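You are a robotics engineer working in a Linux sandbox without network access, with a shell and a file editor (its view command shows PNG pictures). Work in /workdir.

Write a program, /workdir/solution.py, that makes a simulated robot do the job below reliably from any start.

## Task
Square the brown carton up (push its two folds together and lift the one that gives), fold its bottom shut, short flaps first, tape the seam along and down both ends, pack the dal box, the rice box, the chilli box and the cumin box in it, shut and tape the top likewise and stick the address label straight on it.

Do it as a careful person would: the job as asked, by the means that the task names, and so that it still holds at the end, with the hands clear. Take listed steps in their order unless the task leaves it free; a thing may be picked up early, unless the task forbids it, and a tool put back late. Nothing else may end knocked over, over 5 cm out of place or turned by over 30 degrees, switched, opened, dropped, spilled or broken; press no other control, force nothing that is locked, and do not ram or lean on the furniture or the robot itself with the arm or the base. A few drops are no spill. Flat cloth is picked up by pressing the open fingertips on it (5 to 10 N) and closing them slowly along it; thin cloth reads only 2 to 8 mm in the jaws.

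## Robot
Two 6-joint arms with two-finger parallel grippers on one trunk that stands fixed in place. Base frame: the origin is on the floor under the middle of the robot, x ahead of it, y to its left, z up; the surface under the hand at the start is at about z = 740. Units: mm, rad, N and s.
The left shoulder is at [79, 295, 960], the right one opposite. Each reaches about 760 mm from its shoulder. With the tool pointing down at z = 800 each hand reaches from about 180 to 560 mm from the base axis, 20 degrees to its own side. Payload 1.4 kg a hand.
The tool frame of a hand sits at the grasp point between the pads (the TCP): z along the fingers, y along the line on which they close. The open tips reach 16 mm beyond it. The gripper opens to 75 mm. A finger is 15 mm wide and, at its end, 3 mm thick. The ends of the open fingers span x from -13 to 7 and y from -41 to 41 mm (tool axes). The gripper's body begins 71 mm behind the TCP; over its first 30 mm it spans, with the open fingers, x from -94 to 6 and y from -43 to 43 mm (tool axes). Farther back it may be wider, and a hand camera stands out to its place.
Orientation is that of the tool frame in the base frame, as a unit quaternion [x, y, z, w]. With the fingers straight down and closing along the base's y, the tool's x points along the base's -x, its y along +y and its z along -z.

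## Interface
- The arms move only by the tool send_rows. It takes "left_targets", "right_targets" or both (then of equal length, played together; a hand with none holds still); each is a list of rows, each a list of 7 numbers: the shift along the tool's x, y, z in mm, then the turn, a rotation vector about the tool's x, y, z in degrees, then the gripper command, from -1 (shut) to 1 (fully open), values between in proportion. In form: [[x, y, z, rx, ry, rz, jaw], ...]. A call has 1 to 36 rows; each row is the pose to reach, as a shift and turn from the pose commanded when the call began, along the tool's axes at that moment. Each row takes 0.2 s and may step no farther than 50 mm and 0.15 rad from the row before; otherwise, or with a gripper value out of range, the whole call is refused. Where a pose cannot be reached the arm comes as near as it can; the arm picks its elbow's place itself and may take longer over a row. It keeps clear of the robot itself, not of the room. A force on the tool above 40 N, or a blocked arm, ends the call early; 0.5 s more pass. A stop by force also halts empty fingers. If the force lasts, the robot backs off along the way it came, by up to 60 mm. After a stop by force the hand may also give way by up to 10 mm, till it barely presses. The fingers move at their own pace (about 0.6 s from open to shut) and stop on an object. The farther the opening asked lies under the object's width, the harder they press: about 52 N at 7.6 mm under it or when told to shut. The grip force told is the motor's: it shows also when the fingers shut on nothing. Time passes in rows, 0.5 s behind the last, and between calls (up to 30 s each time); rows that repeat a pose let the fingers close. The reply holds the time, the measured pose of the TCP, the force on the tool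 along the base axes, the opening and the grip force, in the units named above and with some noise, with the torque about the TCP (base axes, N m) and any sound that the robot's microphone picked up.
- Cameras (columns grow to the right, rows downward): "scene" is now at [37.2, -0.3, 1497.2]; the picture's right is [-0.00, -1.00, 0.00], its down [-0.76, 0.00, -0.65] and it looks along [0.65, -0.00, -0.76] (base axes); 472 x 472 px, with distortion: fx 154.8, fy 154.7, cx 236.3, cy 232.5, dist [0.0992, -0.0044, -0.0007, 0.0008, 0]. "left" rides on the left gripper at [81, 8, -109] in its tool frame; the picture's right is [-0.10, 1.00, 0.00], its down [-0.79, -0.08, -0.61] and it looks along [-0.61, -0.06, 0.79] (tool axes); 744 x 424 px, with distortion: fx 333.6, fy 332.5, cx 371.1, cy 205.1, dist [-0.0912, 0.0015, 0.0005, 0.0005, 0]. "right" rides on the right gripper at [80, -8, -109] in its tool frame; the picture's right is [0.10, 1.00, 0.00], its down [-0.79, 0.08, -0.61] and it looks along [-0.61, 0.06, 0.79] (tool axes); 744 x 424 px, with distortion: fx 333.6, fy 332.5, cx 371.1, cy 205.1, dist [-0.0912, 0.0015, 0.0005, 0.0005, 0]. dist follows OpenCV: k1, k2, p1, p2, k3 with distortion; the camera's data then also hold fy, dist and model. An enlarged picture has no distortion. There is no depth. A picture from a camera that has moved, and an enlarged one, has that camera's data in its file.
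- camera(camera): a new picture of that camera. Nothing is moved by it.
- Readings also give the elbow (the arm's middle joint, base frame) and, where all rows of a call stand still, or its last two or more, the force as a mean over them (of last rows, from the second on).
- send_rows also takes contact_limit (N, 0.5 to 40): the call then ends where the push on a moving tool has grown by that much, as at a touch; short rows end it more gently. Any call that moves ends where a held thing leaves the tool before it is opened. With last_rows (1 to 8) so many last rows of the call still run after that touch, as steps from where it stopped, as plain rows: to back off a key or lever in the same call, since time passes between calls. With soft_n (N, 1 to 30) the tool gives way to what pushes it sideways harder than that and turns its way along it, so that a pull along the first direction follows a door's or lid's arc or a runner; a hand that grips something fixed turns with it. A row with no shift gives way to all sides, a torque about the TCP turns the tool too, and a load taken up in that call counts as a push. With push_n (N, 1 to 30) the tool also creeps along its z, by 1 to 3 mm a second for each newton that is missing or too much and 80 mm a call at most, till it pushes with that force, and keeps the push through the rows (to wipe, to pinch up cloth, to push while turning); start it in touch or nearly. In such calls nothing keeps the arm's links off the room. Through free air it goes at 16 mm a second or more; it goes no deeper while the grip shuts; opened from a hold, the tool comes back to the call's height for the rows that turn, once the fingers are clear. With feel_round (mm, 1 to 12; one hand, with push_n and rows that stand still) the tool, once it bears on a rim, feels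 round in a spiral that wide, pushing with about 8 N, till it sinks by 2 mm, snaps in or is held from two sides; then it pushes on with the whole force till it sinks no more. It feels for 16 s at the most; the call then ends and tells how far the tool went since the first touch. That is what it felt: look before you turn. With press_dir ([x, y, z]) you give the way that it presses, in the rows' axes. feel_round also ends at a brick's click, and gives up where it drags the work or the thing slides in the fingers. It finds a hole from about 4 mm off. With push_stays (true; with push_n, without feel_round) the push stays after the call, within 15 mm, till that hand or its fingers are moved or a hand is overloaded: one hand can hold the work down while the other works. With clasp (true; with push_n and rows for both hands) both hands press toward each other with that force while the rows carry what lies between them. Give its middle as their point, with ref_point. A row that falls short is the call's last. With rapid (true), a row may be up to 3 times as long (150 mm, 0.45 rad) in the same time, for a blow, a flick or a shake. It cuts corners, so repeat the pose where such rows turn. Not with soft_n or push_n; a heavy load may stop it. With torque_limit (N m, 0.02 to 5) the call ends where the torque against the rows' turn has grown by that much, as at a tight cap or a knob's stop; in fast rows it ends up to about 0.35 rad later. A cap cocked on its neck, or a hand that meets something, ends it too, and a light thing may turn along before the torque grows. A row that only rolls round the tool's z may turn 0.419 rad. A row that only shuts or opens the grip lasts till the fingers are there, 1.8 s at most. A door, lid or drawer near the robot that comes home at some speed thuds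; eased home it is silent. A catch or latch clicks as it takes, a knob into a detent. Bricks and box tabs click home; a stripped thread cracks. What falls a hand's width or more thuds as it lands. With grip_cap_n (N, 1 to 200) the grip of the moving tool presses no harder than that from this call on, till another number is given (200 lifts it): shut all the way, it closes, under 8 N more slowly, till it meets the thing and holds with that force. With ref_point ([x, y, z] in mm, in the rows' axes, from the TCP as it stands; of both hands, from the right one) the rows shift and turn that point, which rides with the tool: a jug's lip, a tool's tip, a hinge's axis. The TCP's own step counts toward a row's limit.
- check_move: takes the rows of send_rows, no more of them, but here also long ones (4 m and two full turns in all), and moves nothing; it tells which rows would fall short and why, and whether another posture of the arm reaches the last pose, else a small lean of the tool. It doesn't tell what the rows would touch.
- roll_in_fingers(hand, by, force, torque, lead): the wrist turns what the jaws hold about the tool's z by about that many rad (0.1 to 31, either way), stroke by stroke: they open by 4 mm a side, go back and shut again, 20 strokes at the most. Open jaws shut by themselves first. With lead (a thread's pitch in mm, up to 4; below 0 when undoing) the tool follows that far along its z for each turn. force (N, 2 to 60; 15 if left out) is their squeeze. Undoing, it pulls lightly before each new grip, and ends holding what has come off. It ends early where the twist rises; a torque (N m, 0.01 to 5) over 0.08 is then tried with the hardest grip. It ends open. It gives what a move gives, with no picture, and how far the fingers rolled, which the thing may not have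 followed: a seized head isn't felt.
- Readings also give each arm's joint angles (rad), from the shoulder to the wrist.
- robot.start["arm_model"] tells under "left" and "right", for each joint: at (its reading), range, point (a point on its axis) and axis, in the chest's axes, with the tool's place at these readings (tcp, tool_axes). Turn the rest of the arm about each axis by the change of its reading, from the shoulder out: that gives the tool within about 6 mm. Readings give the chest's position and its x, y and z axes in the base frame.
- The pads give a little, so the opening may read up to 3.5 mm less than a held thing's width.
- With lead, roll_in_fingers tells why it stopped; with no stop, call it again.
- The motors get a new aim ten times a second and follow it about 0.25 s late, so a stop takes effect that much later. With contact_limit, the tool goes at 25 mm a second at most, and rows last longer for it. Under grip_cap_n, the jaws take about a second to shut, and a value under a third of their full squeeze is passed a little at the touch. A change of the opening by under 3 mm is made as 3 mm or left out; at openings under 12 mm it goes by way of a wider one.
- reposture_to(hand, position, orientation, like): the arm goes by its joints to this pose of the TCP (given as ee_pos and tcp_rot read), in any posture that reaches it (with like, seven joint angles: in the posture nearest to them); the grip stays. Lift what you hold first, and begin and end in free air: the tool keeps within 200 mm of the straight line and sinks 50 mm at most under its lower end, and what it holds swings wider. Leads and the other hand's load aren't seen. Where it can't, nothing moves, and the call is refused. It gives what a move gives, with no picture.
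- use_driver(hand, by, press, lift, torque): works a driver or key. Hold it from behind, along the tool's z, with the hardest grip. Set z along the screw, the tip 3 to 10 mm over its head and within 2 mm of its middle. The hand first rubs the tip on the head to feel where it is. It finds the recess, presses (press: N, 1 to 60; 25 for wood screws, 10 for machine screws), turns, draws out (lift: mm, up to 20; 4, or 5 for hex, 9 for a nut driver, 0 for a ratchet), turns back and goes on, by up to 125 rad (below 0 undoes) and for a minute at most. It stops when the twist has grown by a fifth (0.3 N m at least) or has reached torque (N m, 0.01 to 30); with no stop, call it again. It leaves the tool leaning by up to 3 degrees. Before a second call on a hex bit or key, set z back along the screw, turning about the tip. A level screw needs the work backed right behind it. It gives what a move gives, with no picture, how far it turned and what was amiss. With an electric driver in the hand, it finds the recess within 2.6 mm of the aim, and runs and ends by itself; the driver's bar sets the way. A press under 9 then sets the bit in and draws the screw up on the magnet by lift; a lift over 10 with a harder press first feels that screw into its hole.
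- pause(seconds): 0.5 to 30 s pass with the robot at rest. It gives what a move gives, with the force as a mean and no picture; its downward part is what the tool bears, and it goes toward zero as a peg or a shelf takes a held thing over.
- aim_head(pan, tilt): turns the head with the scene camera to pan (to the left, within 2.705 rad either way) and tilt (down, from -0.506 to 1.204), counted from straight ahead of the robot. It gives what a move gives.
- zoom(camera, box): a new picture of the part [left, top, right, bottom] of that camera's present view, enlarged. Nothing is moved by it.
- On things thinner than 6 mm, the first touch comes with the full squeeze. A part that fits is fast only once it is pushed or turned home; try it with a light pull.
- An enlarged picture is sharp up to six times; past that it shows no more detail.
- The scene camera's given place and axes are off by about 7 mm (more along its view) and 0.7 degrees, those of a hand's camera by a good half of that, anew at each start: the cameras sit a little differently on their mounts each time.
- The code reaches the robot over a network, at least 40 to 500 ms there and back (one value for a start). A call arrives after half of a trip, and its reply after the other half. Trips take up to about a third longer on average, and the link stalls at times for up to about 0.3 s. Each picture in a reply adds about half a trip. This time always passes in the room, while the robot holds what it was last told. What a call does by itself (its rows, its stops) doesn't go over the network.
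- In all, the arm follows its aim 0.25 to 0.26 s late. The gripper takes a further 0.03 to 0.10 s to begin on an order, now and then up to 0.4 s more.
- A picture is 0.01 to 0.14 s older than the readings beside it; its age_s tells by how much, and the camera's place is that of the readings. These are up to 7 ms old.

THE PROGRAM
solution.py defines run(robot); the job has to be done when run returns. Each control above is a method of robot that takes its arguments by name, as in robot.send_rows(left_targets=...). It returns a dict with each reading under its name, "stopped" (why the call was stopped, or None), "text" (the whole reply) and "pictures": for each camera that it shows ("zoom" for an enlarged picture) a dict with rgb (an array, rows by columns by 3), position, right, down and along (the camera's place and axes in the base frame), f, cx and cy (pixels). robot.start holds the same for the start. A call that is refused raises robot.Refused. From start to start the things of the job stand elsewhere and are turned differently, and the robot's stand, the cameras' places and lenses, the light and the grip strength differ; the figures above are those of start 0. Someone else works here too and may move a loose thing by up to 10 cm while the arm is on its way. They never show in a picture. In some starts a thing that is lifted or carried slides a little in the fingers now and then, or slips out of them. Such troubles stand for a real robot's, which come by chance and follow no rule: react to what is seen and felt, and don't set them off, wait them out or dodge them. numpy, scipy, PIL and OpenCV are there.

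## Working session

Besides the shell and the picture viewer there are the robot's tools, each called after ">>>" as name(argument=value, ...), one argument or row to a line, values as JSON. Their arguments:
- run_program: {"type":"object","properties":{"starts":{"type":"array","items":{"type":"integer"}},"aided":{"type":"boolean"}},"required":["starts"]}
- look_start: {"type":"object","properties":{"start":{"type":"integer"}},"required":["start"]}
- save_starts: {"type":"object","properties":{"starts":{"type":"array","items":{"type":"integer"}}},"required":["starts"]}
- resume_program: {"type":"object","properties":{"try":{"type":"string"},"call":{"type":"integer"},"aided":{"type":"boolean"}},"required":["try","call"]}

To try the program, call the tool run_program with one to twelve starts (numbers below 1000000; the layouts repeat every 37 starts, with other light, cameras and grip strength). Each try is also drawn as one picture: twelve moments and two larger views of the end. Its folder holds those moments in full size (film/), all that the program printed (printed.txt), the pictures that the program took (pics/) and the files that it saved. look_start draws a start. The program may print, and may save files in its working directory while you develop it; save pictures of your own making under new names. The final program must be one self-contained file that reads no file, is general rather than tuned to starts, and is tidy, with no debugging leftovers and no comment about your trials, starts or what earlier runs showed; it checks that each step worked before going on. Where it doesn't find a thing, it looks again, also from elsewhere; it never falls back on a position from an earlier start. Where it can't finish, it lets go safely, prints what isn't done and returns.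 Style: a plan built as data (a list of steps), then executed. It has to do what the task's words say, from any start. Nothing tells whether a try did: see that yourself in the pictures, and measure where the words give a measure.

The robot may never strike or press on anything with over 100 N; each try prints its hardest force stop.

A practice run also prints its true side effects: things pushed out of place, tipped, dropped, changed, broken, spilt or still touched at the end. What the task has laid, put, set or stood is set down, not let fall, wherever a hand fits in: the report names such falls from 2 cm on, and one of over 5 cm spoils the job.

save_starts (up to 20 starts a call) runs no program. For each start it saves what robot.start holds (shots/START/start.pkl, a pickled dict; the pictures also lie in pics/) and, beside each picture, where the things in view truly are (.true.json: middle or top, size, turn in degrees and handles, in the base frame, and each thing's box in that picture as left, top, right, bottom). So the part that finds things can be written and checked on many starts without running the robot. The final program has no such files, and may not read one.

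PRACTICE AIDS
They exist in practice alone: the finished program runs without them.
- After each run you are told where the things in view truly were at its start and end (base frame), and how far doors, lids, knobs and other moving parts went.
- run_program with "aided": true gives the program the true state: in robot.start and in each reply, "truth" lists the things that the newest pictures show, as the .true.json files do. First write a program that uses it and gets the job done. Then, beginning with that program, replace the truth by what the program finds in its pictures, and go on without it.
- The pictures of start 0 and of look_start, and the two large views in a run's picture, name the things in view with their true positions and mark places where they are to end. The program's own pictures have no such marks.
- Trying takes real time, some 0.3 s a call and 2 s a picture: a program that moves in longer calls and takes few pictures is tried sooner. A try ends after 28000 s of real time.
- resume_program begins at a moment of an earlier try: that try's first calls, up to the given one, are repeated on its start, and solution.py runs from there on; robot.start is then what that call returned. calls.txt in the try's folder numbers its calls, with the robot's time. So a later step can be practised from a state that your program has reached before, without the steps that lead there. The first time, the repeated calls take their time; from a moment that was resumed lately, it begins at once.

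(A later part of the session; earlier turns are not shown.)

```bash
cd /workdir && cat src/a_geom.py src/b_rig.py
```

```text
"""Squares up a flat carton, tapes its bottom, packs four boxes, tapes the top and labels it."""
import re
from collections import namedtuple
from itertools import product

import cv2
import numpy as np
from scipy import ndimage
from scipy.optimize import least_squares
from scipy.spatial.transform import Rotation

# ---------------------------------------------------------------- geometry (mm, N; angles in degrees)

X, Y, Z = np.eye(3)
TABLE = 740.0
SIDE = {'left': 1, 'right': -1}
HANDS = tuple(SIDE)


def unit(v):
    return np.asarray(v, float) / np.linalg.norm(v)


def sin(a):
    return np.sin(np.radians(a))


def cos(a):
    return np.cos(np.radians(a))


def wrap(a, period=360):
    return (a + period / 2) % period - period / 2


def rot(axis, a):
    return Rotation.from_rotvec(unit(axis) * a, degrees=True).as_matrix()


def heading(a, dip=0):
    """Unit vector that points to the compass angle a and dips under the horizontal."""
    return np.array([cos(a) * cos(dip), sin(a) * cos(dip), -sin(dip)])


def bearing(v):
    return np.degrees(np.arctan2(v[1], v[0]))


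def tool(z, x=-Z):
    """Tool axes with the fingers along z and the camera's side as near to x as can be."""
    z = unit(z)
    y = unit(np.cross(z, x))
    return np.column_stack([np.cross(y, z), y, z])


class Place(namedtuple('Place', 'x y yaw')):
    """A thing's place on the table; e runs along it, f across it."""

    @property
    def e(self):
        return heading(self.yaw)

    @property
    def f(self):
        return heading(self.yaw - 90)

    def at(self, s=0, t=0, z=0):
        return np.array([self.x, self.y, z]) + s * self.e + t * self.f

    def points(self, local):
        return self.at() + np.asarray(local, float) @ [self.e, self.f, Z]

    def moved(self, s=0, t=0, turn=0):
        return Place(*self.at(s, t)[:2], self.yaw + turn)

    def toward(self, other, part):
        return Place(*(np.array(self) + part * (np.array(other) - np.array(self))))

    def distance(self, other):
        return np.hypot(self.x - other.x, self.y - other.y)

    def local(self, points):
        d = np.asarray(points, float)[..., :2] - self[:2]
        return np.stack([d @ self.e[:2], d @ self.f[:2]], -1)


# ---------------------------------------------------------------- the arms' model

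LOW = np.degrees([-2.583, -1.535, 0.035, -1.535, 0.035, -2.059])
HIGH = np.degrees([3.019, 2.059, 3.054, 1.535, 3.106, 2.059])
UPPER, FORE, KINK, LINK = 264.0, 252.25, 13.76, 73.9
WRIST_TO_TCP = np.array([44.0, 0, 166.5])
FINGERTIP = np.array([-3.0, 0, 16])
STIFFNESS = np.array([80, 80, 80, 10, 10, 10]) * 1000.0  # N mm per rad


def arm_base(hand):
    return np.array([60.0, 300 * SIDE[hand], 960])


def chain(hand, q):
    """TCP, tool axes and the (point, axis) of each joint."""
    s, base = SIDE[hand], arm_base(hand)
    plane = rot(Z, -s * q[0])
    along = lambda a: plane @ [sin(a), 0, cos(a)]
    pitch = q[1] + q[2] + q[3]
    shoulder = base + plane @ [20, 0, 0]
    elbow = shoulder + UPPER * along(q[1])
    fore = elbow + FORE * along(q[1] + q[2] - KINK)
    wrist = fore + LINK * along(pitch)
    link = plane @ rot(Y, pitch)
    R = link @ rot(X, -s * (q[4] - 90)) @ rot(Z, -s * q[5])
    joints = [(base, -s * Z), (shoulder, plane[:, 1]), (elbow, plane[:, 1]), (fore, plane[:, 1]),
              (wrist, -s * link[:, 0]), (wrist, -s * R[:, 2])]
    return wrist + R @ WRIST_TO_TCP, R, joints


def solve(hand, p, R):
    """Joint angles for a pose, and the margin to the nearest limit (below 0: out of reach)."""
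    s = SIDE[hand]
    wrist = p - R @ WRIST_TO_TCP - arm_base(hand)
    M = rot(Z, bearing(wrist)).T @ R
    pitch = wrap(np.degrees(np.arctan2(M[0, 2], M[2, 2])) - 135) + 135
    bend = -np.degrees(np.arcsin(np.clip(M[1, 2], -1, 1)))
    roll = bearing(((rot(Y, pitch) @ rot(X, bend)).T @ M)[:, 0])
    r, z = np.hypot(*wrist[:2]) - 20 - LINK * sin(pitch), wrist[2] - LINK * cos(pitch)
    span = np.hypot(r, z)
    elbow = np.degrees(np.arccos(np.clip((span ** 2 - UPPER ** 2 - FORE ** 2) / (2 * UPPER * FORE), -1, 1)))
    lift = np.degrees(np.arctan2(r, z) - np.arctan2(FORE * sin(elbow), UPPER + FORE * cos(elbow)))
    q = np.array([-s * bearing(wrist), lift, elbow + KINK, pitch - lift - elbow - KINK, 90 - s * bend, -s * roll])
    return q, min((q - LOW).min(), (HIGH - q).min(), (UPPER + FORE - span) / 2)


Goal = namedtuple('Goal', 'p R gap', defaults=[None])


def loaded(hand, p, R, loads, gap=None):
    """The command that keeps the soft arm at (p, R) while it exerts the (force, point) loads."""
    q, margin = solve(hand, p, R)
    p0, R0, joints = chain(hand, q)
    torque = np.array([sum(np.cross(at - point, force) @ axis for force, at in loads) for point, axis in joints])
    p1, R1, _ = chain(hand, np.clip(q + np.degrees(torque / STIFFNESS), LOW + 1.5, HIGH - 1.5))
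    return Goal(p1, R1, gap)


def touch(hand, tip, R, force=(0, 0, 0), gap=None):
    """Goal that puts the fingertips at tip, pushing with that force."""
    return loaded(hand, tip - R @ FINGERTIP, R, [(np.asarray(force, float), tip)], gap)


class Trouble(Exception):
    """A step did not work."""


class Slipped(Trouble):
    """What a hand carried has left its fingers."""


# ---------------------------------------------------------------- the things

END, HALF, HEIGHT, FLAP = 122, 87, 105, 86  # the carton: half its length, half its width, its walls, its flaps
FACE = {'bottom': TABLE + HEIGHT + FLAP - 2, 'top': TABLE + HEIGHT}  # height of the side that is being shut
BOXES = {'dal': (100, 50, 66), 'rice': (100, 50, 66), 'chilli': (85, 45, 60), 'cumin': (85, 45, 60)}
# ---------------------------------------------------------------- moving

REST = {h: Goal(np.array([270.0, 560 * s, 1040]), tool(heading(50 * s, 50))) for h, s in SIDE.items()}


class Rig:
    """Both arms, moved through goals in the base frame."""

    def __init__(self, robot):
        self.robot = robot
        self.state = robot.start
        self.aim = {h: Goal(*self.pose(h), min(75, self.gap(h) + 0.5)) for h in HANDS}
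        self.heard = ''

    def pose(self, hand):
        return np.array(self.state[hand + '_ee_pos']), Rotation.from_quat(self.state[hand + '_tcp_rot']).as_matrix()

    def tip(self, hand):
        p, R = self.pose(hand)
        return p + R @ FINGERTIP

    def gap(self, hand):
        return self.state[hand + '_finger_gap']

    def call(self, name, **arguments):
        self.state = {**self.state, **getattr(self.robot, name)(**arguments)}
        self.heard += ''.join(line for line in self.state['text'].splitlines() if line.startswith('heard'))
        return self.state

    def pause(self, seconds):
        self.call('pause', seconds=seconds)

    def move(self, *stops, step=45, turn=8, hold=0, **options):
        """Goes in straight lines through the stops, each a dict of goals by hand."""
        now = {h: self.aim[h] for h in HANDS if any(h in stop for stop in stops)}
        rows = []
        for stop in stops:
            stop = {h: stop.get(h, now[h]) for h in now}
            stop = {h: g if g.gap is not None else g._replace(gap=now[h].gap) for h, g in stop.items()}
            spin = {h: Rotation.from_matrix(now[h].R.T @ stop[h].R).as_rotvec() for h in now}
            n = max(max(np.linalg.norm(stop[h].p - now[h].p) / step, np.degrees(np.linalg.norm(spin[h])) / turn) for h in now)
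            n = max(1, int(np.ceil(n - 1e-6)))
            for k in np.arange(1, n + 1) / n:
                rows.append({h: Goal(now[h].p + k * (stop[h].p - now[h].p),
                                     now[h].R @ Rotation.from_rotvec(k * spin[h]).as_matrix(), stop[h].gap) for h in now})
            now = stop
        rows += rows[-1:] * hold
        for first in range(0, len(rows), 36):
            self.send(rows[first:first + 36], options)

    def send(self, rows, options):
        targets = {}
        for h in rows[0]:
            p, R, _ = self.aim[h]
            targets[h + '_targets'] = [[*map(float, R.T @ (row[h].p - p)),
                                        *map(float, Rotation.from_matrix(R.T @ row[h].R).as_rotvec(degrees=True)),
                                        float(np.clip(row[h].gap / 37.5 - 1, -1, 1))] for row in rows]
        reply = self.call('send_rows', **targets, **options)
        self.aim.update(rows[-1])
        for h in HANDS:
            fell_short = re.search(r'%s hand out of reach[^(]*\b%d \(' % (h, len(rows)), reply['text'])
            if reply['stopped'] or fell_short or h in rows[0] and 'now the measured' in reply['text']:
                self.aim[h] = Goal(*self.pose(h), self.aim[h].gap)
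        if reply['stopped']:
            raise (Slipped if 'left the tool' in reply['stopped'] else Trouble)('a move ended early: ' + reply['stopped'])

    def arc(self, goals):
        """Stops that lead to the goals by turning the joints evenly."""
        ends = {h: (solve(h, *self.aim[h][:2])[0], solve(h, *g[:2])[0]) for h, g in goals.items()}
        n = 1 + int(max(np.abs(b - a).max() for a, b in ends.values()) / 7)
        return [{h: Goal(*chain(h, a + (b - a) * k / n)[:2], goals[h].gap) for h, (a, b) in ends.items()}
                for k in range(1, n + 1)]

    def swing(self, goals, *stops, **options):
        self.move(*self.arc(goals), *stops, **options)

    def shifted(self, by, hands=HANDS, gap=None):
        """Goals that lie by that much from where the hands are now."""
        return {h: Goal(self.pose(h)[0] + by, self.pose(h)[1], gap) for h in hands}

    def jaws(self, hand, gap, hold=3, **options):
        self.move({hand: self.aim[hand]._replace(gap=gap)}, hold=hold, **options)

    def rest(self, *hands):
        """Takes the hands out of the way. There, in free air, a lost aim shows and is set right."""
        self.swing({h: REST[h] for h in hands or HANDS}, hold=1)
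        for h in hands or HANDS:
            (p, R), wanted = self.pose(h), Rotation.from_matrix(REST[h].R)
            if np.linalg.norm(p - REST[h].p) > 6 or np.degrees((wanted.inv() * Rotation.from_matrix(R)).magnitude()) > 2.5:
                self.call('reposture_to', hand=h, position=list(REST[h].p), orientation=list(wanted.as_quat()))
```

```bash
cd /workdir && cat src/ba_view.py src/bb_table.py src/bc_models.py
```

```text
# ---------------------------------------------------------------- pictures

CELL = 5.0
GRID = np.stack(np.meshgrid(np.arange(100, 1000, CELL), np.arange(-900, 900, CELL), [TABLE], indexing='ij'), -1)[:, :, 0]
COLOURS = {'brown': (3, 11, 0.38), 'orange': (6, 8, 0.85), 'yellow': (26, 13, 0.55),  # hue, its latitude, least saturation
           'red': (-28, 17, 0.5), 'blue': (186, 28, 0.33), 'green': (102, 32, 0.2)}


def tint(rgb):
    """Log brightness, redness against blue and greenness; only the first changes in a shadow."""
    r, g, b = np.moveaxis(np.log(np.float32(rgb) + 4), -1, 0)
    return np.stack([(r + g + b) / 3, r - b, g - (r + b) / 2], -1)


def hull(mask):
    out = np.zeros(mask.shape, np.uint8)
    if mask.any():
        cv2.fillConvexPoly(out, cv2.convexHull(cv2.findNonZero(np.uint8(mask))), 1)
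    return out > 0


class Lens:
    """The camera of a picture, with its seat corrected by a turn and a shift along its own axes."""

    def __init__(self, picture, fix):
        axes = np.column_stack([picture['right'], picture['down'], picture['along']])
        self.position = picture['position'] + axes @ fix[3:]
        self.axes = axes @ Rotation.from_rotvec(fix[:3], degrees=True).as_matrix()
        self.f, self.centre = picture['f'], np.array([picture['cx'], picture['cy']])

    def project(self, points):
        d = (points - self.position) @ self.axes
        return self.f * d[..., :2] / np.maximum(d[..., 2:], 1) + self.centre

    def ground(self, pixel, z):
        ray = self.axes @ [*(pixel - self.centre), self.f]
        return self.position + ray * (z - self.position[2]) / min(ray[2], -1)

    def outside(self, pixels, parts):
        """How far the pixels lie outside the nearest outline of a model, which is a list of convex parts."""
        distances = []
        for part in parts:
            corners = self.project(part)
            corners = corners[cv2.convexHull(np.float32(corners), returnPoints=False)[:, 0]]
            normals = (np.roll(corners, -1, 0) - corners) @ [[0, -1], [1, 0]]
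            normals /= np.linalg.norm(normals, axis=1, keepdims=True) + 1e-9
            distances.append((pixels @ normals.T - (corners * normals).sum(1)).max(1))
        return np.choose(np.argmin(np.abs(distances), 0), distances)


Match = namedtuple('Match', 'score place joints model outline')
NO_MATCH = Match(0, None, None, None, None)


def best(matches):
    return max([NO_MATCH, *matches], key=lambda match: match.score)


class View(Lens):
    """A picture without distortion, with its colours taken against the table's grey."""

    def __init__(self, picture, fix=np.zeros(6), grey=None):
        super().__init__(picture, fix)
        self.picture, rgb = picture, np.ascontiguousarray(picture['rgb'])
        if 'dist' in picture:
            matrix = np.array([[self.f, 0, picture['cx']], [0, self.f, picture['cy']], [0, 0, 1]])
            rgb = cv2.undistort(rgb, matrix, np.array(picture['dist'], float))
        colour = tint(cv2.GaussianBlur(rgb, (0, 0), 0.8))
        self.grey = self.usual(colour) if grey is None else grey
        self.colour = colour - self.grey
        self.light, self.saturation = self.colour[..., 0], np.hypot(self.colour[..., 1], self.colour[..., 2])
        self.dark = (self.light < -0.75) & (self.saturation < 0.25)

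    @staticmethod
    def usual(colour):
        colour = colour.reshape(-1, 3)
        return np.median(colour[(np.hypot(colour[:, 1], colour[:, 2]) < 0.3) & (colour[:, 0] > 4.3)], 0)

    def mask(self, name):
        if name == 'white':
            return (self.light > 0.2) & (self.saturation < 0.25)
        hue, latitude, least = COLOURS[name]
        return (self.saturation > least) & (abs(wrap(bearing(self.colour.T[1:]).T - hue)) < latitude)

    def sample(self, image, points):
        """What an image that is in register with the picture shows at a grid of points."""
        return cv2.remap(np.float32(image), np.float32(self.project(points)), None, cv2.INTER_LINEAR)

    def draw(self, parts):
        image = np.zeros(self.dark.shape, np.uint8)
        for part in parts:
            cv2.fillConvexPoly(image, cv2.convexHull(np.int32(np.clip(self.project(part), -9999, 9999) * 8)), 1, shift=3)
        return image > 0

    def blobs(self, mask, join, thin=0):
        """The larger patches of a mask, filled in, with gaps of up to join mm closed and without parts as thin as that."""
        def disc(mm):
            return cv2.getStructuringElement(cv2.MORPH_ELLIPSE, (1 + 2 * max(1, round(mm * self.f / 2.4 / (self.position[2] - TABLE))),) * 2)

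        mask = cv2.morphologyEx(np.uint8(mask), cv2.MORPH_OPEN, disc(thin))
        labels, _ = ndimage.label(ndimage.binary_fill_holes(cv2.morphologyEx(mask, cv2.MORPH_CLOSE, disc(join))))
        areas = np.bincount(labels.ravel())[1:]
        return [labels == 1 + k for k in np.argsort(-areas)[:8] if areas[k] > 60]

    def outline(self, blob):
        """Points on the rim of a blob, but not where the picture ends or the robot hides it."""
        unsure = ndimage.binary_dilation(ndimage.binary_opening(self.dark, iterations=4), iterations=4, border_value=1)
        pixels = np.argwhere(blob & ~ndimage.binary_erosion(blob) & ~unsure)[:, ::-1]
        return pixels[::1 + len(pixels) // 400].astype(float)

    def match(self, blob, model, yaws):
        """Fits the model's place and joints to the blob's rim. The score is how much the two overlap."""
        outline, (usual, spread) = self.outline(blob), np.reshape(model.joints, (-1, 2)).T
        parts = lambda x: model.parts(Place(*x[:3]), *x[3:])
        miss = lambda x, tolerance: np.r_[robust(self.outside(outline, parts(x)) + 0.5, tolerance), (x[3:] - usual) / spread]
        middle = parts([0, 0, 0, *usual])[0].mean(0)
        seen = self.ground(np.argwhere(blob).mean(0)[::-1], middle[2])
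        starts = [[*Place(*seen[:2], yaw).moved(-middle[0], middle[1]), *usual] for yaw in yaws]
        if len(outline) < 20 or not 0.3 < blob.sum() / (1 + self.draw(parts(starts[0])).sum()) < 3:
            return NO_MATCH
        reach = np.sqrt(blob.sum()) / 25
        x = min((least_squares(miss, x, args=(reach,), max_nfev=25) for x in starts), key=lambda fit: fit.cost).x
        for tolerance in (max(1.5, reach / 3), 1.5):
            x = least_squares(miss, x, args=(tolerance,), max_nfev=25).x
        drawn = self.draw(parts(x))
        return Match((drawn & blob).sum() / (drawn & ~self.dark | blob).sum(), Place(*x[:3]), x[3:], model, outline)


def robust(miss, tolerance):
    """Residuals of which those far over the tolerance count for little."""
    return np.sign(miss) * np.sqrt(np.log1p((miss / tolerance) ** 2))


# ---------------------------------------------------------------- room on the table

def patch(s0, s1, t0, t1):
    """Points (s, t) that cover a rectangle."""
    return np.stack(np.meshgrid(*(np.linspace(a, b, 2 + int((b - a) / 25)) for a, b in ((s0, s1), (t0, t1)))), -1).reshape(-1, 2)


def cells(place, shape):
    xy = np.array(place[:2]) + shape @ [place.e[:2], place.f[:2]]
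    return tuple(np.clip(np.rint((xy - GRID[0, 0, :2]) / CELL).astype(int), 0, np.array(GRID.shape[:2]) - 1).T)


def covered(place, shape):
    mask = np.zeros(GRID.shape[:2], bool)
    mask[cells(place, shape)] = True
    return hull(mask)


class Room:
    """How far each point of the table's plane is from what a mask marks."""

    def __init__(self, taken):
        self.free = CELL * (ndimage.distance_transform_edt(~taken) - ndimage.distance_transform_edt(taken))

    def lack(self, place, shape, margin):
        """By how much the shape comes nearer than the margin."""
        return max(0, margin - self.free[cells(place, shape)].min())


def table_map(view):
    """The table top, and the leaflet and label feeder on it, as masks on the grid; and the table's colour."""
    colour = view.sample(view.colour, GRID)
    middle = colour[40:110, 80:280].reshape(-1, 3)
    middle = middle[(np.hypot(middle[:, 1], middle[:, 2]) < 0.2) & (middle[:, 0] > np.median(middle[:, 0]) - 0.4)]
    grey = np.median(middle, 0)
    light, red, green = np.moveaxis(colour - grey, -1, 0)
    near = (GRID[..., 0] > 200) & (GRID[..., 0] < 830)
    labels, _ = ndimage.label(ndimage.binary_opening(
        near & (abs(red) < 0.06) & (abs(green) < 0.05) & (light > -0.7) & (light < 0.3), iterations=3))
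    top = hull((labels > 0) & (np.bincount(labels.ravel())[labels] > 1500))
    plain = ndimage.binary_erosion(top, iterations=6) & (abs(red) < 0.25) & (abs(green) < 0.1)
    fixed = ndimage.binary_closing(plain & ((light > 0.2) | (light < -0.9)), iterations=2)
    return top, ndimage.binary_opening(fixed, iterations=4), grey


GUN_SHAPE = np.vstack([patch(-98, 20, -15, 15), patch(45, 150, -79, 26), patch(180, 208, 20, 45)])
FLAT_SHAPE = patch(-290, 120, -136, 136)
PRISING_ZONE = patch(-415, 285, -140, 95)
WORK_ZONE = np.vstack([patch(-380, 352, -120, 90), patch(-150, 150, -175, 175)])
POINT = np.zeros((1, 2))


def box_shape(name):
    length, width, _ = BOXES[name]
    return patch(-length / 2, length / 2, -width / 2, width / 2)


# ---------------------------------------------------------------- what the things look like

Model = namedtuple('Model', 'parts joints')  # parts(place, *joints) gives convex parts; each joint has a usual value and a spread


def block(place, s, t, z):
    return place.points(list(product(s, t, z)))


def upright(top):
    """The carton with the side to be shut at that height. Its joints are its near, far, left and right flap, and its shear."""
    def parts(c, near, far, left, right, shear):
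        flap = lambda a: ((0, top), (FLAP * sin(a), top + FLAP * cos(a)))
        local = [list(product((-END, END), (-HALF, HALF), (TABLE, top))),
                 *[[(s, way * (HALF - d), z) for s in (3 - END, END - 3) for d, z in flap(a)] for way, a in ((-1, near), (1, far))],
                 *[[(way * (END - d), t, z) for t in (3 - HALF, HALF - 3) for d, z in flap(a)] for way, a in ((1, left), (-1, right))]]
        return [c.points(np.array(part) @ [X, [sin(shear), cos(shear), 0], Z]) for part in local]
    return parts


def lying(c, angle):
    """The carton on its long wall, with its short walls raised by the angle."""
    layers = ((0, 0), (0, 8), (-172 * cos(angle), 3 + 172 * sin(angle)))
    return [c.points([(s + shift, t, TABLE + z) for s in (-121, 121) for t in (-137, 137) for shift, z in layers])]


UP, AJAR, DOWN, LOOSE, RIGID = (0, 2), (55, 8), (89, 0.3), (0, 10), (0, 0.3)
CARTON = {'lying': [Model(lying, [angle]) for angle in ((2, 0.3), (40, 20), (90, 10))],
          'stand': [Model(upright(FACE['bottom']), [UP, UP, UP, UP, (shear, 10)]) for shear in (0, -20, 20)],
          'bottom ajar': [Model(upright(FACE['bottom']), [UP, UP, *short, LOOSE]) for short in product((DOWN, UP), repeat=2)],
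          'open': [Model(upright(FACE['top']), [UP, UP, UP, UP, RIGID])],
          **{side: [Model(upright(FACE[side]), [*long, DOWN, DOWN, RIGID]) for long in ((DOWN, DOWN), *product((AJAR, UP), repeat=2))]
             for side in FACE}}
BOX_COLOURS = {'dal': 'yellow', 'rice': 'blue', 'chilli': 'red', 'cumin': 'green'}


def cuboid(size, top, spread):
    """A block, and its top face, which keeps its colour best. It may seem to lie higher or lower."""
    s, t = np.outer(size[:2], [-0.5, 0.5])
    return Model(lambda place, z: [block(place, s, t, (z - size[2], z)), block(place, s, t, (z,))], [(top, spread)])


def handle(top, spread, length):
    return Model(lambda place, z, long: [block(place, (-long / 2, long / 2), (-10, 10), (z - 32, z))], [(top, spread), length])


HANDLE_TOP, LABEL_TOP = 785, 815
HANDLE_LENGTH = {1: (125, 2), -1: (95, 5)}  # as it shows with the hub up (face 1) and with the plate up
HANDLE_GRIP = {1: 95, -1: 88}  # from its free end
```

```bash
cd /workdir && cat src/c_eyes.py src/d_poses.py
```

```text
# ---------------------------------------------------------------- finding the things

ANY_YAW = (0, 45, 90, 135)


def carton_in(view, shape, yaw):
    blobs = view.blobs(view.mask('brown'), 10, 10)[:2]
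    found = best(view.match(blob, model, (yaw, yaw + 30, yaw - 30)) for blob in blobs for model in CARTON[shape])
    return found if shape == 'lying' else turned_to(found, yaw)


def box_in(view, name, spread):
    model = cuboid(BOXES[name], TABLE + BOXES[name][2], spread)
    return [view.match(hull(blob), model, ANY_YAW) for blob in view.blobs(view.mask(BOX_COLOURS[name]), 14)]


def handles_in(view, model):
    return [view.match(blob, model, ANY_YAW) for blob in view.blobs(view.mask('red'), 4)]


def guns_in(view):
    """Handles with a roll of tape ahead. The joint of each is the face: the hub shows unless the gun lies turned over."""
    for m in handles_in(view, handle(HANDLE_TOP, 1, (115, 15))):
        for end in (m.place.moved(turn=turn).moved(-m.joints[1] / 2) for turn in (0, 180) if m.score):
            if share(view, 'orange', end, (140, 260), (-80, 80), 780).mean() > 0.07:
                face = 1 if share(view, 'red', end, (182, 212), (-42, -12), 797).mean() > 0.6 else -1
                yield m._replace(place=end.moved(HANDLE_GRIP[face]), joints=[face])


def labels_in(view, top):
    return [view.match(hull(blob), cuboid((114, 76, 1), top, 1), ANY_YAW) for blob in view.blobs(view.mask('white'), 7)]


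def turned_to(match, yaw):
    """The match, turned by half a turn if that brings it nearer to the yaw."""
    return match._replace(place=match.place._replace(yaw=yaw + wrap(match.place.yaw - yaw, 180))) if match.score else match


def share(view, colour, place, s, t, z):
    """For each s along the place, how much of the stretch t across it has that colour."""
    points = place.points(np.stack(np.meshgrid(np.arange(*s, 2), np.arange(*t, 2), [z], indexing='ij'), -1)[:, :, 0])
    return view.sample(view.mask(colour), points).mean(1)


class Eyes:
    def __init__(self, rig):
        self.rig = rig
        self.fix, self.grey, self.wide, self.edges, self.fixed = np.zeros(6), None, None, None, None
        self.gun_face, self.gun_rise = 1, 0

    def view(self, hand):
        return View(self.rig.call('camera', camera=hand)['pictures'][hand])

    def turn_head(self, pan=0, tilt=0.95):
        self.rig.call('aim_head', pan=pan, tilt=tilt)
        self.wide = self.rig.call('camera', camera='scene')['pictures']['scene']

    def zoom(self, point, half):
        """An enlarged view of the scene camera, that many mm to each side of the point."""
        lens = Lens(self.wide, self.fix)
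        ray = (lens.project(point) - lens.centre) / lens.f
        size = np.array(self.wide['rgb'].shape[1::-1])
        middle = np.clip(lens.centre + lens.f * ray * (1 + self.wide['dist'][0] * (ray @ ray)), 10, size - 10)
        reach = half * lens.f * (1 + 0.8 * (ray @ ray)) / np.linalg.norm(point - lens.position)
        box = [int(edge) for edge in (*np.maximum(middle - reach, 0), *np.minimum(middle + reach, size))]
        return View(self.rig.call('zoom', camera='scene', box=box)['pictures']['zoom'], self.fix, self.grey)

    def searches(self, z, hand):
        """Sets of views of the whole table: straight ahead, with the head turned, and from a hand above it."""
        over_table = lambda: [self.zoom(np.array([500, y, z]), 340) for y in (-430, 0, 430)]
        yield over_table()
        for pan in (0.7, -0.7):
            self.turn_head(pan)
            views = over_table()
            self.turn_head()
            yield views
        views = []
        for x, y in ((330, 520), (420, 300), (420, 80)) if hand else ():
            self.rig.swing({hand: eased(hand, np.array([x, y * SIDE[hand], 1090]), tool(-Z, -X))}, hold=2)
            views.append(self.view(hand))
        if hand:
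            self.rig.rest(hand)
        yield views

    def find(self, what, finder, guess, middle, half, least, hand=None):
        """Looks where the thing was, and then everywhere. A thing found elsewhere gets a closer look."""
        on_table = lambda view: best(m for m in finder(view) if m.score > least and not self.edges.lack(m.place, POINT, -25))
        closer = lambda place: on_table(self.zoom(place.at(*middle), half))
        found = closer(guess) if guess else NO_MATCH
        if found.score and found.place.distance(guess) < 60:
            return found
        if not found.score:
            found = next(filter(lambda m: m.score, (best(map(on_table, views)) for views in self.searches(middle[2], hand))), None)
        if found is None:
            raise Trouble('cannot find the ' + what)
        return next(m for m in (closer(found.place), found) if m.score)

    def map_table(self):
        view = View(self.wide, self.fix)
        top, fixed, grey = table_map(view)
        self.edges, self.fixed, self.grey = Room(~top), Room(fixed), view.grey + grey

    def calibrate(self):
        """Finds how the scene camera sits on the head: the flat carton has to lie in one place however the head is turned."""
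        self.turn_head()
        self.map_table()
        for attempt in range(3):
            c, sights = self.carton(None, 'lying').place, []
            for pan, tilt in ((1.1, 1.2), (0, 0.55), (-1.1, 1.2), (0, 0.95)):
                self.turn_head(pan, tilt)
                view = self.zoom(c.at(-85, 0, TABLE), 290)
                sights.append((view.picture, carton_in(view, 'lying', c.yaw)))
            sights = [(picture, m) for picture, m in sights if m.score > 0.85 and m.place.distance(c) < 45]
            if len(sights) == 4:
                break

        def miss(x, tolerance):
            parts = lying(Place(*x[6:9]), 2)
            rims = [robust(Lens(picture, x[:6]).outside(m.outline, parts) + x[9], tolerance) / 3 for picture, m in sights]
            return np.concatenate([*rims, x[:6] / [0.4, 0.4, 0.4, 4, 4, 6], x[9:] / 2])

        x = np.r_[self.fix, c, 0]
        for tolerance in (20, 5, 1.5):
            x = least_squares(miss, x, args=(tolerance,)).x
        self.fix = x[:6]
        self.map_table()

    def carton(self, guess, shape):
        yaw = guess.yaw if guess else 85
        middle, half = ((-65, 0, 780), 320) if shape == 'lying' else ((0, 0, 860), 260)
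        return self.find('carton', lambda view: [carton_in(view, shape, yaw)], guess, middle, half, 0.8)

    def box(self, name, guess):
        return self.find(name + ' box', lambda view: box_in(view, name, 1), guess, (0, 0, 775), 170, 0.68, 'left').place

    def box_below(self, name, guess):
        """The box as the left hand sees it from just above, or None."""
        found = best(m for m in box_in(self.view('left'), name, 4) if m.score > 0.55 and m.place.distance(guess) < 130)
        return turned_to(found, guess.yaw).place

    def packed(self, name, c):
        length, width, height = BOXES[name]
        seen = share(self.view('left'), BOX_COLOURS[name], c, (-END, END), (-HALF, HALF), TABLE + height + 8).mean()
        return seen * 4 * END * HALF > length * width / 4

    def gun(self, guess):
        """The place at which the handle is gripped, headed toward the roll."""
        found = self.find('tape gun', guns_in, guess, (40, 0, 775), 280, 0.65, 'right')
        self.gun_face, self.gun_rise = found.joints[0], 0
        return found.place

    def gun_below(self, guess, spread):
        """The gun as the right hand sees it from above, or None. Its handle may rest on something."""
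        model = handle(HANDLE_TOP + self.gun_rise, spread, HANDLE_LENGTH[self.gun_face])
        found = best(m for m in handles_in(self.view('right'), model) if m.score > 0.7 and m.place.distance(guess) < 160)
        if found.score:
            rise = found.joints[0] - HANDLE_TOP
            self.gun_rise = rise * (rise > 20)
            return turned_to(found, guess.yaw).place.moved(HANDLE_GRIP[self.gun_face] - found.joints[1] / 2)

    def label(self, guess):
        found = self.find('label', lambda view: labels_in(view, LABEL_TOP), guess, (0, 0, LABEL_TOP), 150, 0.8, 'right')
        return turned_to(found, bearing(found.place.at() - arm_base('right'))).place

    def bare_seam(self, c, side):
        """The positions along the seam that no tape covers."""
        cover = share(self.zoom(c.at(z=FACE[side]), 170), 'orange', c, (-116, 117), (-5, 6), FACE[side])
        return np.arange(-116, 117, 2)[cover < 0.7]

    def stuck_label(self, c):
        view = self.zoom(c.at(z=FACE['top']), 190)
        return turned_to(best(m for m in labels_in(view, FACE['top'] + 2) if m.score > 0.7 and m.place.distance(c) < 80), c.yaw).place


# ---------------------------------------------------------------- how the hands meet the things

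ROLLER = {1: np.array([196.0, 33, -6]), -1: np.array([203.0, -33, -6])}  # in the tool's axes, by the gun's face
ROLLER_RADIUS, ROLLER_SIDE, ROLLER_SAG = 12, 31, 8
GUN_MIDDLE, GUN_WEIGHT = np.array([70.0, 0, -6]), 3.8


def eased(hand, p, R, point=(0, 0, 0), room=0):
    """Goal with the point of the tool at p, tilted outward as far as the wrist needs, also to draw back by room."""
    across = heading(bearing(p - arm_base(hand)) - 90)
    goals = [Goal(p - tilted @ point, tilted) for tilted in (rot(across, a) @ R for a in range(0, 70, 3))]
    return next((g for g in goals if all(solve(hand, g.p - d * g.R[:, 2], g.R)[1] > 3 for d in {0, room})), goals[0])


def margin(goals):
    return min(solve(h, g.p, g.R)[1] for h, g in goals.items())


def on_gun(place, taping, lift=0, held=False, gap=None):
    """The right hand on the handle of the lying gun; for taping its camera faces the roller."""
    R = tool(-Z, place.e if taping else -place.e)
    p, R, _ = eased('right', place.at(0 if taping else -25, 0, 763 + lift), R)
    return {'right': loaded('right', p, R, [(held * GUN_WEIGHT * Z, place.at(GUN_MIDDLE[0], 0, p[2]))], gap)}


def rolling(c, face, s, t, z, force=(0, 0, 0)):
    """The gun with its roller at (s, t, z) of the carton: upright, or level if it lay with its plate up (face -1)."""
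    R = tool(c.f, heading(c.yaw, 87 if face > 0 else 34) * [-face, -face, 1])
    at = c.at(s, t, z)
    p = at - R @ ROLLER[face]
    return {'right': loaded('right', p, R, [(GUN_WEIGHT * Z, p + R @ GUN_MIDDLE), (np.array(force), at)])}


def holding(c, z, down, back=0, gap=66, s=45, t=0):
    """The left fingers flat on both long flaps."""
    R = tool(heading(c.yaw + 189, 20))
    tip = c.at(s, t, z + 2)
    return {'left': loaded('left', tip - R @ [7, 0, 16], R, [(-down * Z - back * c.e, tip)], gap)}


def squeezing(c, line, z, force=0, out=0):
    """Both fingertips on opposite walls, on the line through the middle with that bearing."""
    along = np.abs(c.local(c.at() + heading(line)))
    radius = 1 / max(along / [END, HALF]) + out
    goals = {}
    for h, s in SIDE.items():
        tip = c.at(0, 0, z) + s * radius * heading(line)
        arm = bearing(tip - arm_base(h))
        aim = arm - s * np.clip(s * wrap(arm - line - 90 - 90 * s), np.interp(tip[0], [300, 380], [10, -50]), 50)
        goals[h] = touch(h, tip, tool(heading(aim, np.interp(z, [810, 890], [43, 30]))), -s * force * heading(line), 0)
    return goals


def clasping(c, z, roll, force=0, out=0, weight=0.5):
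    """The carton on a spit: the shut left fingers as a pivot, the open right ones to drive it."""
    goals = {}
    for h, s in SIDE.items():
        tip = c.at(s * (END + out), 0, z)
        for slant in np.arange(0.1, 0.6, 0.01):
            axis = unit(-s * c.e + slant * c.f - 0.08 * Z)
            R = rot(axis, -s * roll) @ tool(axis, c.f)
            if solve(h, tip - R @ FINGERTIP, R)[1] > 8:
                break
        goals[h] = touch(h, tip, R, -s * force * c.e + weight * Z * (force > 0), 0 if s > 0 else 50)
    return goals


def cradling(c, z, roll, force=0, out=0, weight=0.5):
    """Both open hands on the end walls, which keeps the loose carton square. They turn with it about its long axis."""
    goals = {}
    for h, s in SIDE.items():
        tip = c.at(s * (END + out), 0, z)
        axes = lambda slant, a: rot(c.e, a) @ tool(slant * c.f - s * c.e, c.f)
        room = lambda slant: min(solve(h, tip - axes(slant, a) @ FINGERTIP, axes(slant, a))[1] for a in (0, 45, 90))
        slant = max(np.arange(0.2, 0.7, 0.02), key=lambda slant: min(room(slant), 7))
        goals[h] = touch(h, tip, axes(slant, roll), -s * force * c.e + weight * Z * (force > 0), 64)
    return goals


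def on_short_flaps(c, z, angle, off=0, force=0, hands=HANDS, t=0):
    """A fingertip on the outside of each short flap, which is folded by that angle."""
    goals = {}
    for h in hands:
        s = SIDE[h]
        up, outside = cos(angle) * Z - s * sin(angle) * c.e, sin(angle) * Z + s * cos(angle) * c.e
        R = tool(heading(c.yaw + 90 + 107 * s, np.interp(angle, [0, 60, 90, 150], [12, 15, 25, 65])))
        goals[h] = touch(h, c.at(118 * s, t, z) + 60 * up + (6 + off) * outside, R, -force * outside, 0)
    return goals


def on_near_flap(c, z, angle, lever, force=0, off=0):
    """The left fingertips on the outside of the near long flap."""
    up, outside = cos(angle) * Z + sin(angle) * c.f, sin(angle) * Z - cos(angle) * c.f
    R = tool(heading(c.yaw + 225, np.interp(angle, [0, 90], [15, 45])))
    return {'left': touch('left', c.at(-28, -83, z) + lever * up + (8 + off) * outside, R, -force * outside, 0)}


def on_far_flap(c, z, angle, lever, force=0, off=0):
    """The flat of the right fingers behind the far long flap, slanting toward it as far as the wrist allows."""
    up, outside = cos(angle) * Z - sin(angle) * c.f, sin(angle) * Z + cos(angle) * c.f
    tip = c.at(-12, 83, z) + lever * up + (11 + off) * outside
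    for slant in np.arange(0.22, -0.4, -0.02):
        R = tool(c.e - slant * outside + 0.15 * sin(angle) * c.f - 0.05 * Z, -outside)
        if solve('right', tip - R @ FINGERTIP, R)[1] > 4 + force / 2:
            break
    return {'right': touch('right', tip, R, -force * outside, 0)}


def bridging(c, z, lift=0, force=0, back=0):
    """The back edge of the right fingers, level, across both short flaps."""
    R = tool(heading(c.yaw + 7 - back / 15, 53 - lift / 12 - back / 12), Z)
    p = c.at(55 - back, 30, z + lift + back / 10) - R @ [-6, 0, 16]
    return {'right': loaded('right', p, R, [(-force * Z, c.at(0, 20, z))], 0)}


def prising(c, angle, floor, force=0, out=0):
    """A fingertip on each fold of the flat carton, the right one raised with its wall by that angle."""
    give = np.interp(angle, [15, 100], [0, 10])
    tips = {'left': c.at(121 - give + out, 0, floor['left'] + np.interp(angle, [40, 80], [0, 8])),
            'right': c.at(-120 - give - 170 * cos(angle) - out, 0, floor['right'] + 170 * sin(angle))}
    push = force * unit(tips['left'] - tips['right'])
    down = np.interp(angle, [30, 50], [3, 0]) * (force > 0)
    return {'left': touch('left', tips['left'], leaning(c, -np.interp(angle, [15, 80], [40, 50])), -push * [1, 1, 0] - down * Z, 0),
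            'right': touch('right', tips['right'], leaning(c, np.interp(angle, [2, 60], [35, 50])), push, 0)}


def leaning(c, angle):
    return tool(sin(angle) * c.e + cos(angle) * heading(c.yaw - 90, 75), -c.f)


def overbending(c, angle, radius=168, force=0):
    """The right fingertip on the raised fold, past the upright."""
    tip = c.at(-130 - radius * cos(angle), 0, TABLE + 4 + radius * sin(angle))
    return {'right': touch('right', tip, leaning(c, np.interp(angle, [101, 135], [50, 25])), -force * Z, 0)}


SQUEEZE = {'dal': 36, 'rice': 36, 'chilli': 14, 'cumin': 14}
Grip = namedtuple('Grip', 'turn shift lean')
SLOTS = {'dal': (62, 39, -20, 15), 'rice': (62, -39, -20, 15), 'chilli': (-73, 40, 26, -22), 'cumin': (-73, -40, 26, -22)}


CARRYING_GRIPS = [Grip(turn, 0, lean) for lean in (0, 12, 24) for turn in (0, 180)]


def packing_grips(name):
    return [Grip(turn, *SLOTS[name][2:]) for turn in (0, 180)]


def gripping(place, grip):
    along = heading(place.yaw + grip.turn)
    return tool(sin(grip.lean) * along - cos(grip.lean) * Z, along)


def on_box(place, name, grip, lift=0, gap=None, back=0):
    """The left fingers across a box, shifted and leaning along it, and drawn back along themselves."""
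    R, half = gripping(place, grip), BOXES[name][2] / 2
    middle = R.T @ (-grip.shift * heading(place.yaw + grip.turn) - (half - 13) * Z)
    p, R, _ = eased('left', place.at(z=TABLE + half + lift), R, middle, 45 * (lift < 20))
    return {'left': Goal(p - back * R[:, 2], R, gap)}


def over_slot(c, name, lift, across=1, along=1):
    """The left hand with a box over its place in the carton, or that part of the way there from the carton's middle."""
    s, t, shift, lean = SLOTS[name]
    return on_box(c.moved(s * along, t * across), name, Grip(0, shift, lean), lift + 8)


def awkward(place, name, grip):
    """By how many degrees the left hand has to depart from that grip on the box, or more where it can't reach."""
    goals = on_box(place, name, grip)
    slant = np.degrees(np.arccos(0.9999 * goals['left'].R[:, 2] @ gripping(place, grip)[:, 2]))
    return slant + grip.lean / 10 + 5 * max(0, 3 - margin(goals)) + 5 * max(0, 3 - margin(on_box(place, name, grip, 130)))


def on_label(place, s, z, gap=None, dip=20):
    """The right fingers above and below the label's end, their tips at s along it."""
    return {'right': touch('right', place.at(s, 0, z), tool(heading(place.yaw, dip), -place.f), gap=gap)}


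def pressing(hand, tip, force=0):
    """A shut fingertip from above."""
    return {hand: touch(hand, tip, tool(heading(bearing(tip - arm_base(hand)), 55)), -force * Z, 0)}
```

```bash
cd /workdir && sed -n 1,290p src/e_job.py
```

```text
# ---------------------------------------------------------------- the steps

class Roller:
    """Leads the roller of the held gun over the carton, and makes up for what the soft arm lags."""

    def __init__(self, rig, c, face):
        self.rig, self.c, self.face = rig, c, face
        self.trim = ROLLER_SAG * Z

    def at(self, *where, push=np.zeros(3)):
        return rolling(self.c, self.face, *(where + self.trim), push @ [self.c.e, self.c.f, Z])

    def fly(self, *stops):
        self.rig.move(*[self.at(*where) for where in stops], step=30, hold=1)

    def roll(self, *where, along=0, across=0, down=0, feel=False):
        """Goes there, pushing one way. With feel, the wall that it pushes on corrects the carton's place."""
        push = np.array([along, across, -down])
        self.trim = np.where(push, ROLLER_SAG * Z, self.trim)
        for attempt in range(3):
            self.rig.move(self.at(*where, push=push), step=7, hold=1)
            p, R = self.rig.pose('right')
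            roller = p + R @ ROLLER[self.face]
            miss = np.array([*self.c.local(roller), roller[2]]) - where
            if np.abs(miss[push == 0]).max() < 3.5:
                break
            self.trim = self.trim - np.where(push, 0, np.clip(miss, -15, 15))
        if feel:
            self.c = self.c.moved(*np.clip(miss * (push != 0), -25, 25)[:2])


class Job:
    def __init__(self, robot):
        self.rig = Rig(robot)
        self.eyes = Eyes(self.rig)
        self.boxes = {}
        self.carton = self.joints = self.spot = self.flat_spot = None
        self.gun = self.gun_home = self.gun_park = self.label = None

    def look(self, shape):
        found = self.eyes.carton(self.carton, shape)
        self.carton, self.joints = found.place, found.joints
        return self.carton

    # -- making room

    def survey(self):
        rig, eyes = self.rig, self.eyes
        rig.move({h: eased(h, rig.pose(h)[0] + 40 * Z, rig.pose(h)[1]) for h in HANDS})
        rig.rest()
        eyes.calibrate()
        self.look('lying')
        self.gun = self.gun_home = eyes.gun(None)
        self.label = eyes.label(None)
        self.boxes = {name: eyes.box(name, None) for name in BOXES}
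        self.choose_spots()

    def choose_spots(self):
        """Where the carton is squared up and worked on, and where the gun lies meanwhile."""
        edges, fixed = self.eyes.edges, self.eyes.fixed
        spots = [Place(60 + r * cos(a), r * sin(a), 87 + a) for a in range(-10, 21, 2) for r in range(340, 431, 10)]
        self.spot = spot = min(spots, key=lambda c: (
            5 * edges.lack(c, POINT, 125) + 5 * fixed.lack(c, POINT, 195) + edges.lack(c.moved(440), POINT, 20) / 2
            + 2 * abs(c.yaw - 94) + abs(np.hypot(c.x - 60, c.y) - 390) / 2))
        flats = [spot.moved(25 + s, t, turn) for s in range(-40, 101, 20) for t in range(-40, 41, 10) for turn in (-15, -10, -5, 0)]
        gun = Room(covered(self.gun, GUN_SHAPE))
        self.flat_spot = flat = min(flats, key=lambda c: (
            5 * edges.lack(c, patch(-300, 130, 0, 0), 90) + 5 * fixed.lack(c, FLAT_SHAPE, 25) + gun.lack(c, PRISING_ZONE, 10) / 2
            + c.distance(spot.moved(25)) / 2 + abs(c.yaw - spot.yaw)))
        work = Room(covered(spot, WORK_ZONE))
        parks = [Place(x, y, bearing([x - 60, y + 300]) + a)
                 for x in range(300, 521, 20) for y in range(-600, -299, 20) for a in (-100, -90, -80, -72, 72, 80, 90, 100)]
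        self.gun_park = min(parks, key=lambda g: (
            5 * edges.lack(g, GUN_SHAPE, 5) + 5 * fixed.lack(g, GUN_SHAPE, 25) + work.lack(g, GUN_SHAPE, 0)
            + abs(np.hypot(g.x - 60, g.y + 300) - 360) / 3))

    def clear_boxes(self):
        sweep = [covered(self.carton.toward(self.flat_spot, k), FLAT_SHAPE) for k in (0, 0.5, 1)]
        zone = Room(np.any(sweep + [covered(self.spot, WORK_ZONE), covered(self.flat_spot, PRISING_ZONE)], 0))
        for name in sorted(BOXES, key=lambda n: zone.lack(self.boxes[n], POINT, 500)):
            for attempt in range(4):
                if not zone.lack(self.boxes[name], box_shape(name), 0):
                    break
                try:
                    self.move_box(name, self.free_place(name, zone))
                    break
                except Slipped:
                    self.free_hand('left')
                    self.boxes[name] = self.eyes.box(name, self.boxes[name])

    def free_place(self, name, zone):
        shape = box_shape(name)
        others = Room(np.any([self.eyes.edges.free < 0] + [covered(p, box_shape(n)) for n, p in self.boxes.items() if n != name], 0))
        places = [Place(x, y, yaw) for x in range(240, 741, 20) for y in range(100, 681, 20) for yaw in (0, 45, 90, 135)]
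        cost = lambda p: (9 * self.eyes.fixed.lack(p, shape, 40) + 9 * others.lack(p, shape, 28) + 9 * zone.lack(p, shape, 12)
                          + max(0, abs(np.hypot(p.x - 60, p.y - 300) - 370) - 100) / 2
                          + 4 * max(0, np.hypot(p.x - 60, p.y - 300) - 590) + p.distance(self.boxes[name]) / 20)
        handy = lambda p, grips: min(awkward(p, name, grip) for grip in grips)
        return min(sorted(places, key=cost)[:120], key=lambda p: cost(p) + 3 * handy(p, CARRYING_GRIPS) + min(handy(p, packing_grips(name)), 40))

    # -- the boxes

    def take_box(self, name, grips):
        """Takes the box by the handiest of the grips, given with their handicaps, and returns that grip."""
        rig = self.rig
        for attempt in range(4):
            box = self.boxes[name] = self.eyes.box(name, self.boxes[name])
            grip = min(grips, key=lambda g: awkward(box, name, g) + grips[g])
            rig.swing(on_box(box, name, grip, 130, 75), on_box(box, name, grip, 15, back=45), hold=3)
            seen = self.eyes.box_below(name, box)
            if seen and seen.distance(box) < 35 and abs(seen.yaw - box.yaw) < 20:
                self.boxes[name] = seen
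                rig.move(on_box(seen, name, grip, back=45), on_box(seen, name, grip), step=15, hold=2)
                rig.jaws('left', 0, hold=5, grip_cap_n=SQUEEZE[name])
                if BOXES[name][1] - 8 < rig.gap('left') < 70:
                    return grip
                rig.jaws('left', 75)
                rig.move(on_box(seen, name, grip, back=45))
            rig.move(on_box(box, name, grip, 130))
            rig.rest('left')
        raise Trouble('could not take the %s box' % name)

    def set_box(self, name, grip, to):
        rig = self.rig
        rig.swing(on_box(to, name, grip, 100), on_box(to, name, grip, 25))
        rig.move(on_box(to, name, grip), step=10, hold=1)
        rig.jaws('left', 75)
        rig.move(on_box(to, name, grip, back=45), on_box(to, name, grip, 130))
        self.boxes[name] = to
        rig.rest('left')

    def move_box(self, name, to):
        ways = lambda grip: [(awkward(p, name, grip), p) for p in (to, to.moved(turn=180))]
        grip = self.take_box(name, {grip: min(ways(grip))[0] for grip in CARRYING_GRIPS})
        self.rig.move(on_box(self.boxes[name], name, grip, 100), step=25)
        self.set_box(name, grip, min(ways(grip))[1])

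    def pack(self, name):
        """Brings the box where it can be gripped for its slot, puts it in and sees that it is there."""
        rig, grips = self.rig, packing_grips(name)
        for attempt in range(6):
            c = self.centre('open', FACE['top'] - 35)
            self.boxes[name] = box = self.eyes.box(name, self.boxes[name])
            try:
                if attempt < 2 and min(awkward(box, name, g) for g in grips) > 14:
                    self.move_box(name, self.free_place(name, Room(covered(c, patch(-240, 240, -190, 190)))))
                    continue
                self.put_in(name, self.take_box(name, dict.fromkeys(grips, 0)))
            except Slipped:
                self.free_hand('left')
            rig.swing(over_slot(self.carton, name, 230, 0.3, 0.65), hold=2)
            packed = self.eyes.packed(name, self.carton)
            rig.rest('left')
            if packed:
                del self.boxes[name]
                return
        raise Trouble('the %s box is not in the carton' % name)

    def put_in(self, name, grip):
        """The hand is wider than the box, so it goes down between the flaps before it goes aside to the box's row."""
        rig, box = self.rig, self.boxes[name]
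        rig.move(*[on_box(box, name, grip, lift) for lift in (60, 160, 255)], step=25)
        c = self.look('open')
        over = lambda *how: over_slot(c, name, *how)
        rig.swing(over(250, 0.3, 0.65), over(200, 0.3, 0.65), hold=1)
        rig.move(over(160, 0.3, 0.65), over(110, 0.6, 0.95), step=15)
        for across, along in ((0.68, 1), (0.4, 0.9), (1, 1), (0.68, 1.15)):
            rig.move(over(95, across, along), over(42, across, along), step=12, hold=2)
            grep(self, 'half')
            if rig.pose('left')[0][2] < rig.aim['left'].p[2] + 13:
                break
            rig.move(over(95, across, along), step=15)
        else:
            rig.move(over(160, 0.3, 0.65), over(250, 0.3, 0.65), step=20)
            rig.swing(on_box(box, name, grip, 255))
            return self.set_box(name, grip, box)
        rig.move(over(25), over(0), step=8, hold=2)
        grep(self, 'in')
        rig.jaws('left', BOXES[name][1] + 10)
        rig.move(over(40), over(70), over(130, 0.5, 0.75), over(200, 0.3, 0.65), step=20)

    # -- the gun

    def take_gun(self, taping):
        rig, eyes = self.rig, self.eyes
        over = lambda lift, *how, **more: on_gun(self.gun, taping, lift + eyes.gun_rise, *how, **more)
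        for attempt in range(3):
            rig.swing(over(170, gap=70), over(120), hold=3)
            self.gun = eyes.gun_below(self.gun, 12) or self.gun
            rig.move(over(70), step=25, hold=3)
            seen = eyes.gun_below(self.gun, 4)
            if seen:
                self.gun = seen
                rig.move(over(45), over(0), step=15, hold=2)
                rig.jaws('right', 0, grip_cap_n=200)
                if 15 < rig.gap('right') < 32:
                    rig.move(over(40, True), step=15)
                    return
                rig.jaws('right', 70)
            rig.move(over(130))
            rig.rest('right')
            self.gun = eyes.gun(self.gun)
        raise Trouble('could not take the tape gun')

    def lay_gun(self, place, taping):
        rig = self.rig
        try:
            rig.swing(on_gun(place, taping, 100, True), on_gun(place, taping, 30, True))
            rig.move(on_gun(place, taping, 0, True), on_gun(place, taping), step=10, hold=1)
        except Slipped:
            pass
        self.gun = place
        self.free_hand('right')

    def free_hand(self, hand):
        rig = self.rig
        rig.jaws(hand, 70)
        p, R = rig.pose(hand)
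        rig.move({hand: eased(hand, p + max(30, (990 if self.carton.distance(Place(*p)) < 150 else 900) - p[2]) * Z, R)})
        rig.rest(hand)

    def bring_gun(self, place):
        """Has the gun lie at the place, by way of its parking place if one grip can't do it."""
        for attempt in range(5):
            self.gun = gun = self.eyes.gun(self.gun)
            if gun.distance(place) < 25 and abs(wrap(gun.yaw - place.yaw)) < 8:
                return
            taping, to = max(((taping, to) for to in (place, self.gun_park) for taping in (False, True)),
                             key=lambda way: min(margin(on_gun(gun, way[0])), margin(on_gun(way[1], way[0])), 2))
            try:
                self.take_gun(taping)
                self.rig.move(on_gun(self.gun, taping, 100, True), step=25)
            except Slipped:
                self.free_hand('right')
                continue
            self.lay_gun(to, taping)
        raise Trouble('could not put the tape gun in its place')

    def park_gun(self):
        self.bring_gun(self.gun_park)

    def return_gun(self):
        self.bring_gun(self.gun_home)

    # -- squaring up

    def place_flat(self):
        """Drags the flat carton with a fingertip on each end."""
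        rig, to = self.rig, self.flat_spot
        self.gun = self.eyes.gun(self.gun)
        if Room(covered(self.gun, GUN_SHAPE)).lack(to, PRISING_ZONE, 0):
            self.park_gun()
        on = lambda c, z, force=0: {**pressing('left', c.at(60, 0, z), force), **pressing('right', c.at(-230, 0, z), force)}
        for attempt in range(3):
            c = self.look('lying')
            if c.distance(to) < 18 and abs(c.yaw - to.yaw) < 4:
                return
            rig.swing(on(c, 880), on(c, 775))
            rig.move(on(c, 753), on(c, 753, 6), step=8, hold=1)
            rig.move(*[on(c.toward(to, k), 753, 6) for k in (0.25, 0.5, 0.75, 1)], step=12, hold=2)
            rig.move(on(to, 765), on(to, 880), step=25)
            self.carton = to
            rig.rest()

    def prise(self, higher, hardest):
        """Pushes the folds together and lifts the right one. Tells whether it gave."""
        rig, c = self.rig, self.carton
        level = lambda z: prising(c, 0, dict.fromkeys(HANDS, z), out=17)
        span = lambda: np.linalg.norm(rig.tip('left') - rig.tip('right'))
        rig.swing(level(880), level(770))
        rig.move(level(736), step=12, hold=2)
        floor = {h: rig.tip(h)[2] for h in HANDS}
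        floor['right'] += higher
        at = lambda angle: prising(c, angle, floor, np.interp(angle, [9, 15, 32, 42, 60, 90], [hardest, hardest - 3, 13, 6, 2, 1]))
        rig.move(prising(c, 2, floor, 0, 15), prising(c, 2, floor, 3), prising(c, 2, floor, 10), step=6, hold=1)
        flat = span()
        rig.move(*map(at, range(2, 33, 3)), step=12, hold=2)
        grep(self, 'p32 %.0f' % (flat - span()))
        if span() > flat - 9 and self.joints[0] < 12:
            rig.move(*map(at, range(29, 4, -6)), prising(c, 5, floor), prising(c, 5, floor, 0, 30), level(880), step=15)
            return False
        rig.move(*map(at, range(35, 102, 3)), hold=1)
        return True

    def overbend(self):
        """Takes the walls well past the upright, so that they spring back to it."""
        rig, c = self.rig, self.carton
        rig.move({'left': touch('left', c.at(170, 0, 770), leaning(c, -50))}, {'left': touch('left', c.at(260, 0, 900), leaning(c, -40))})
```

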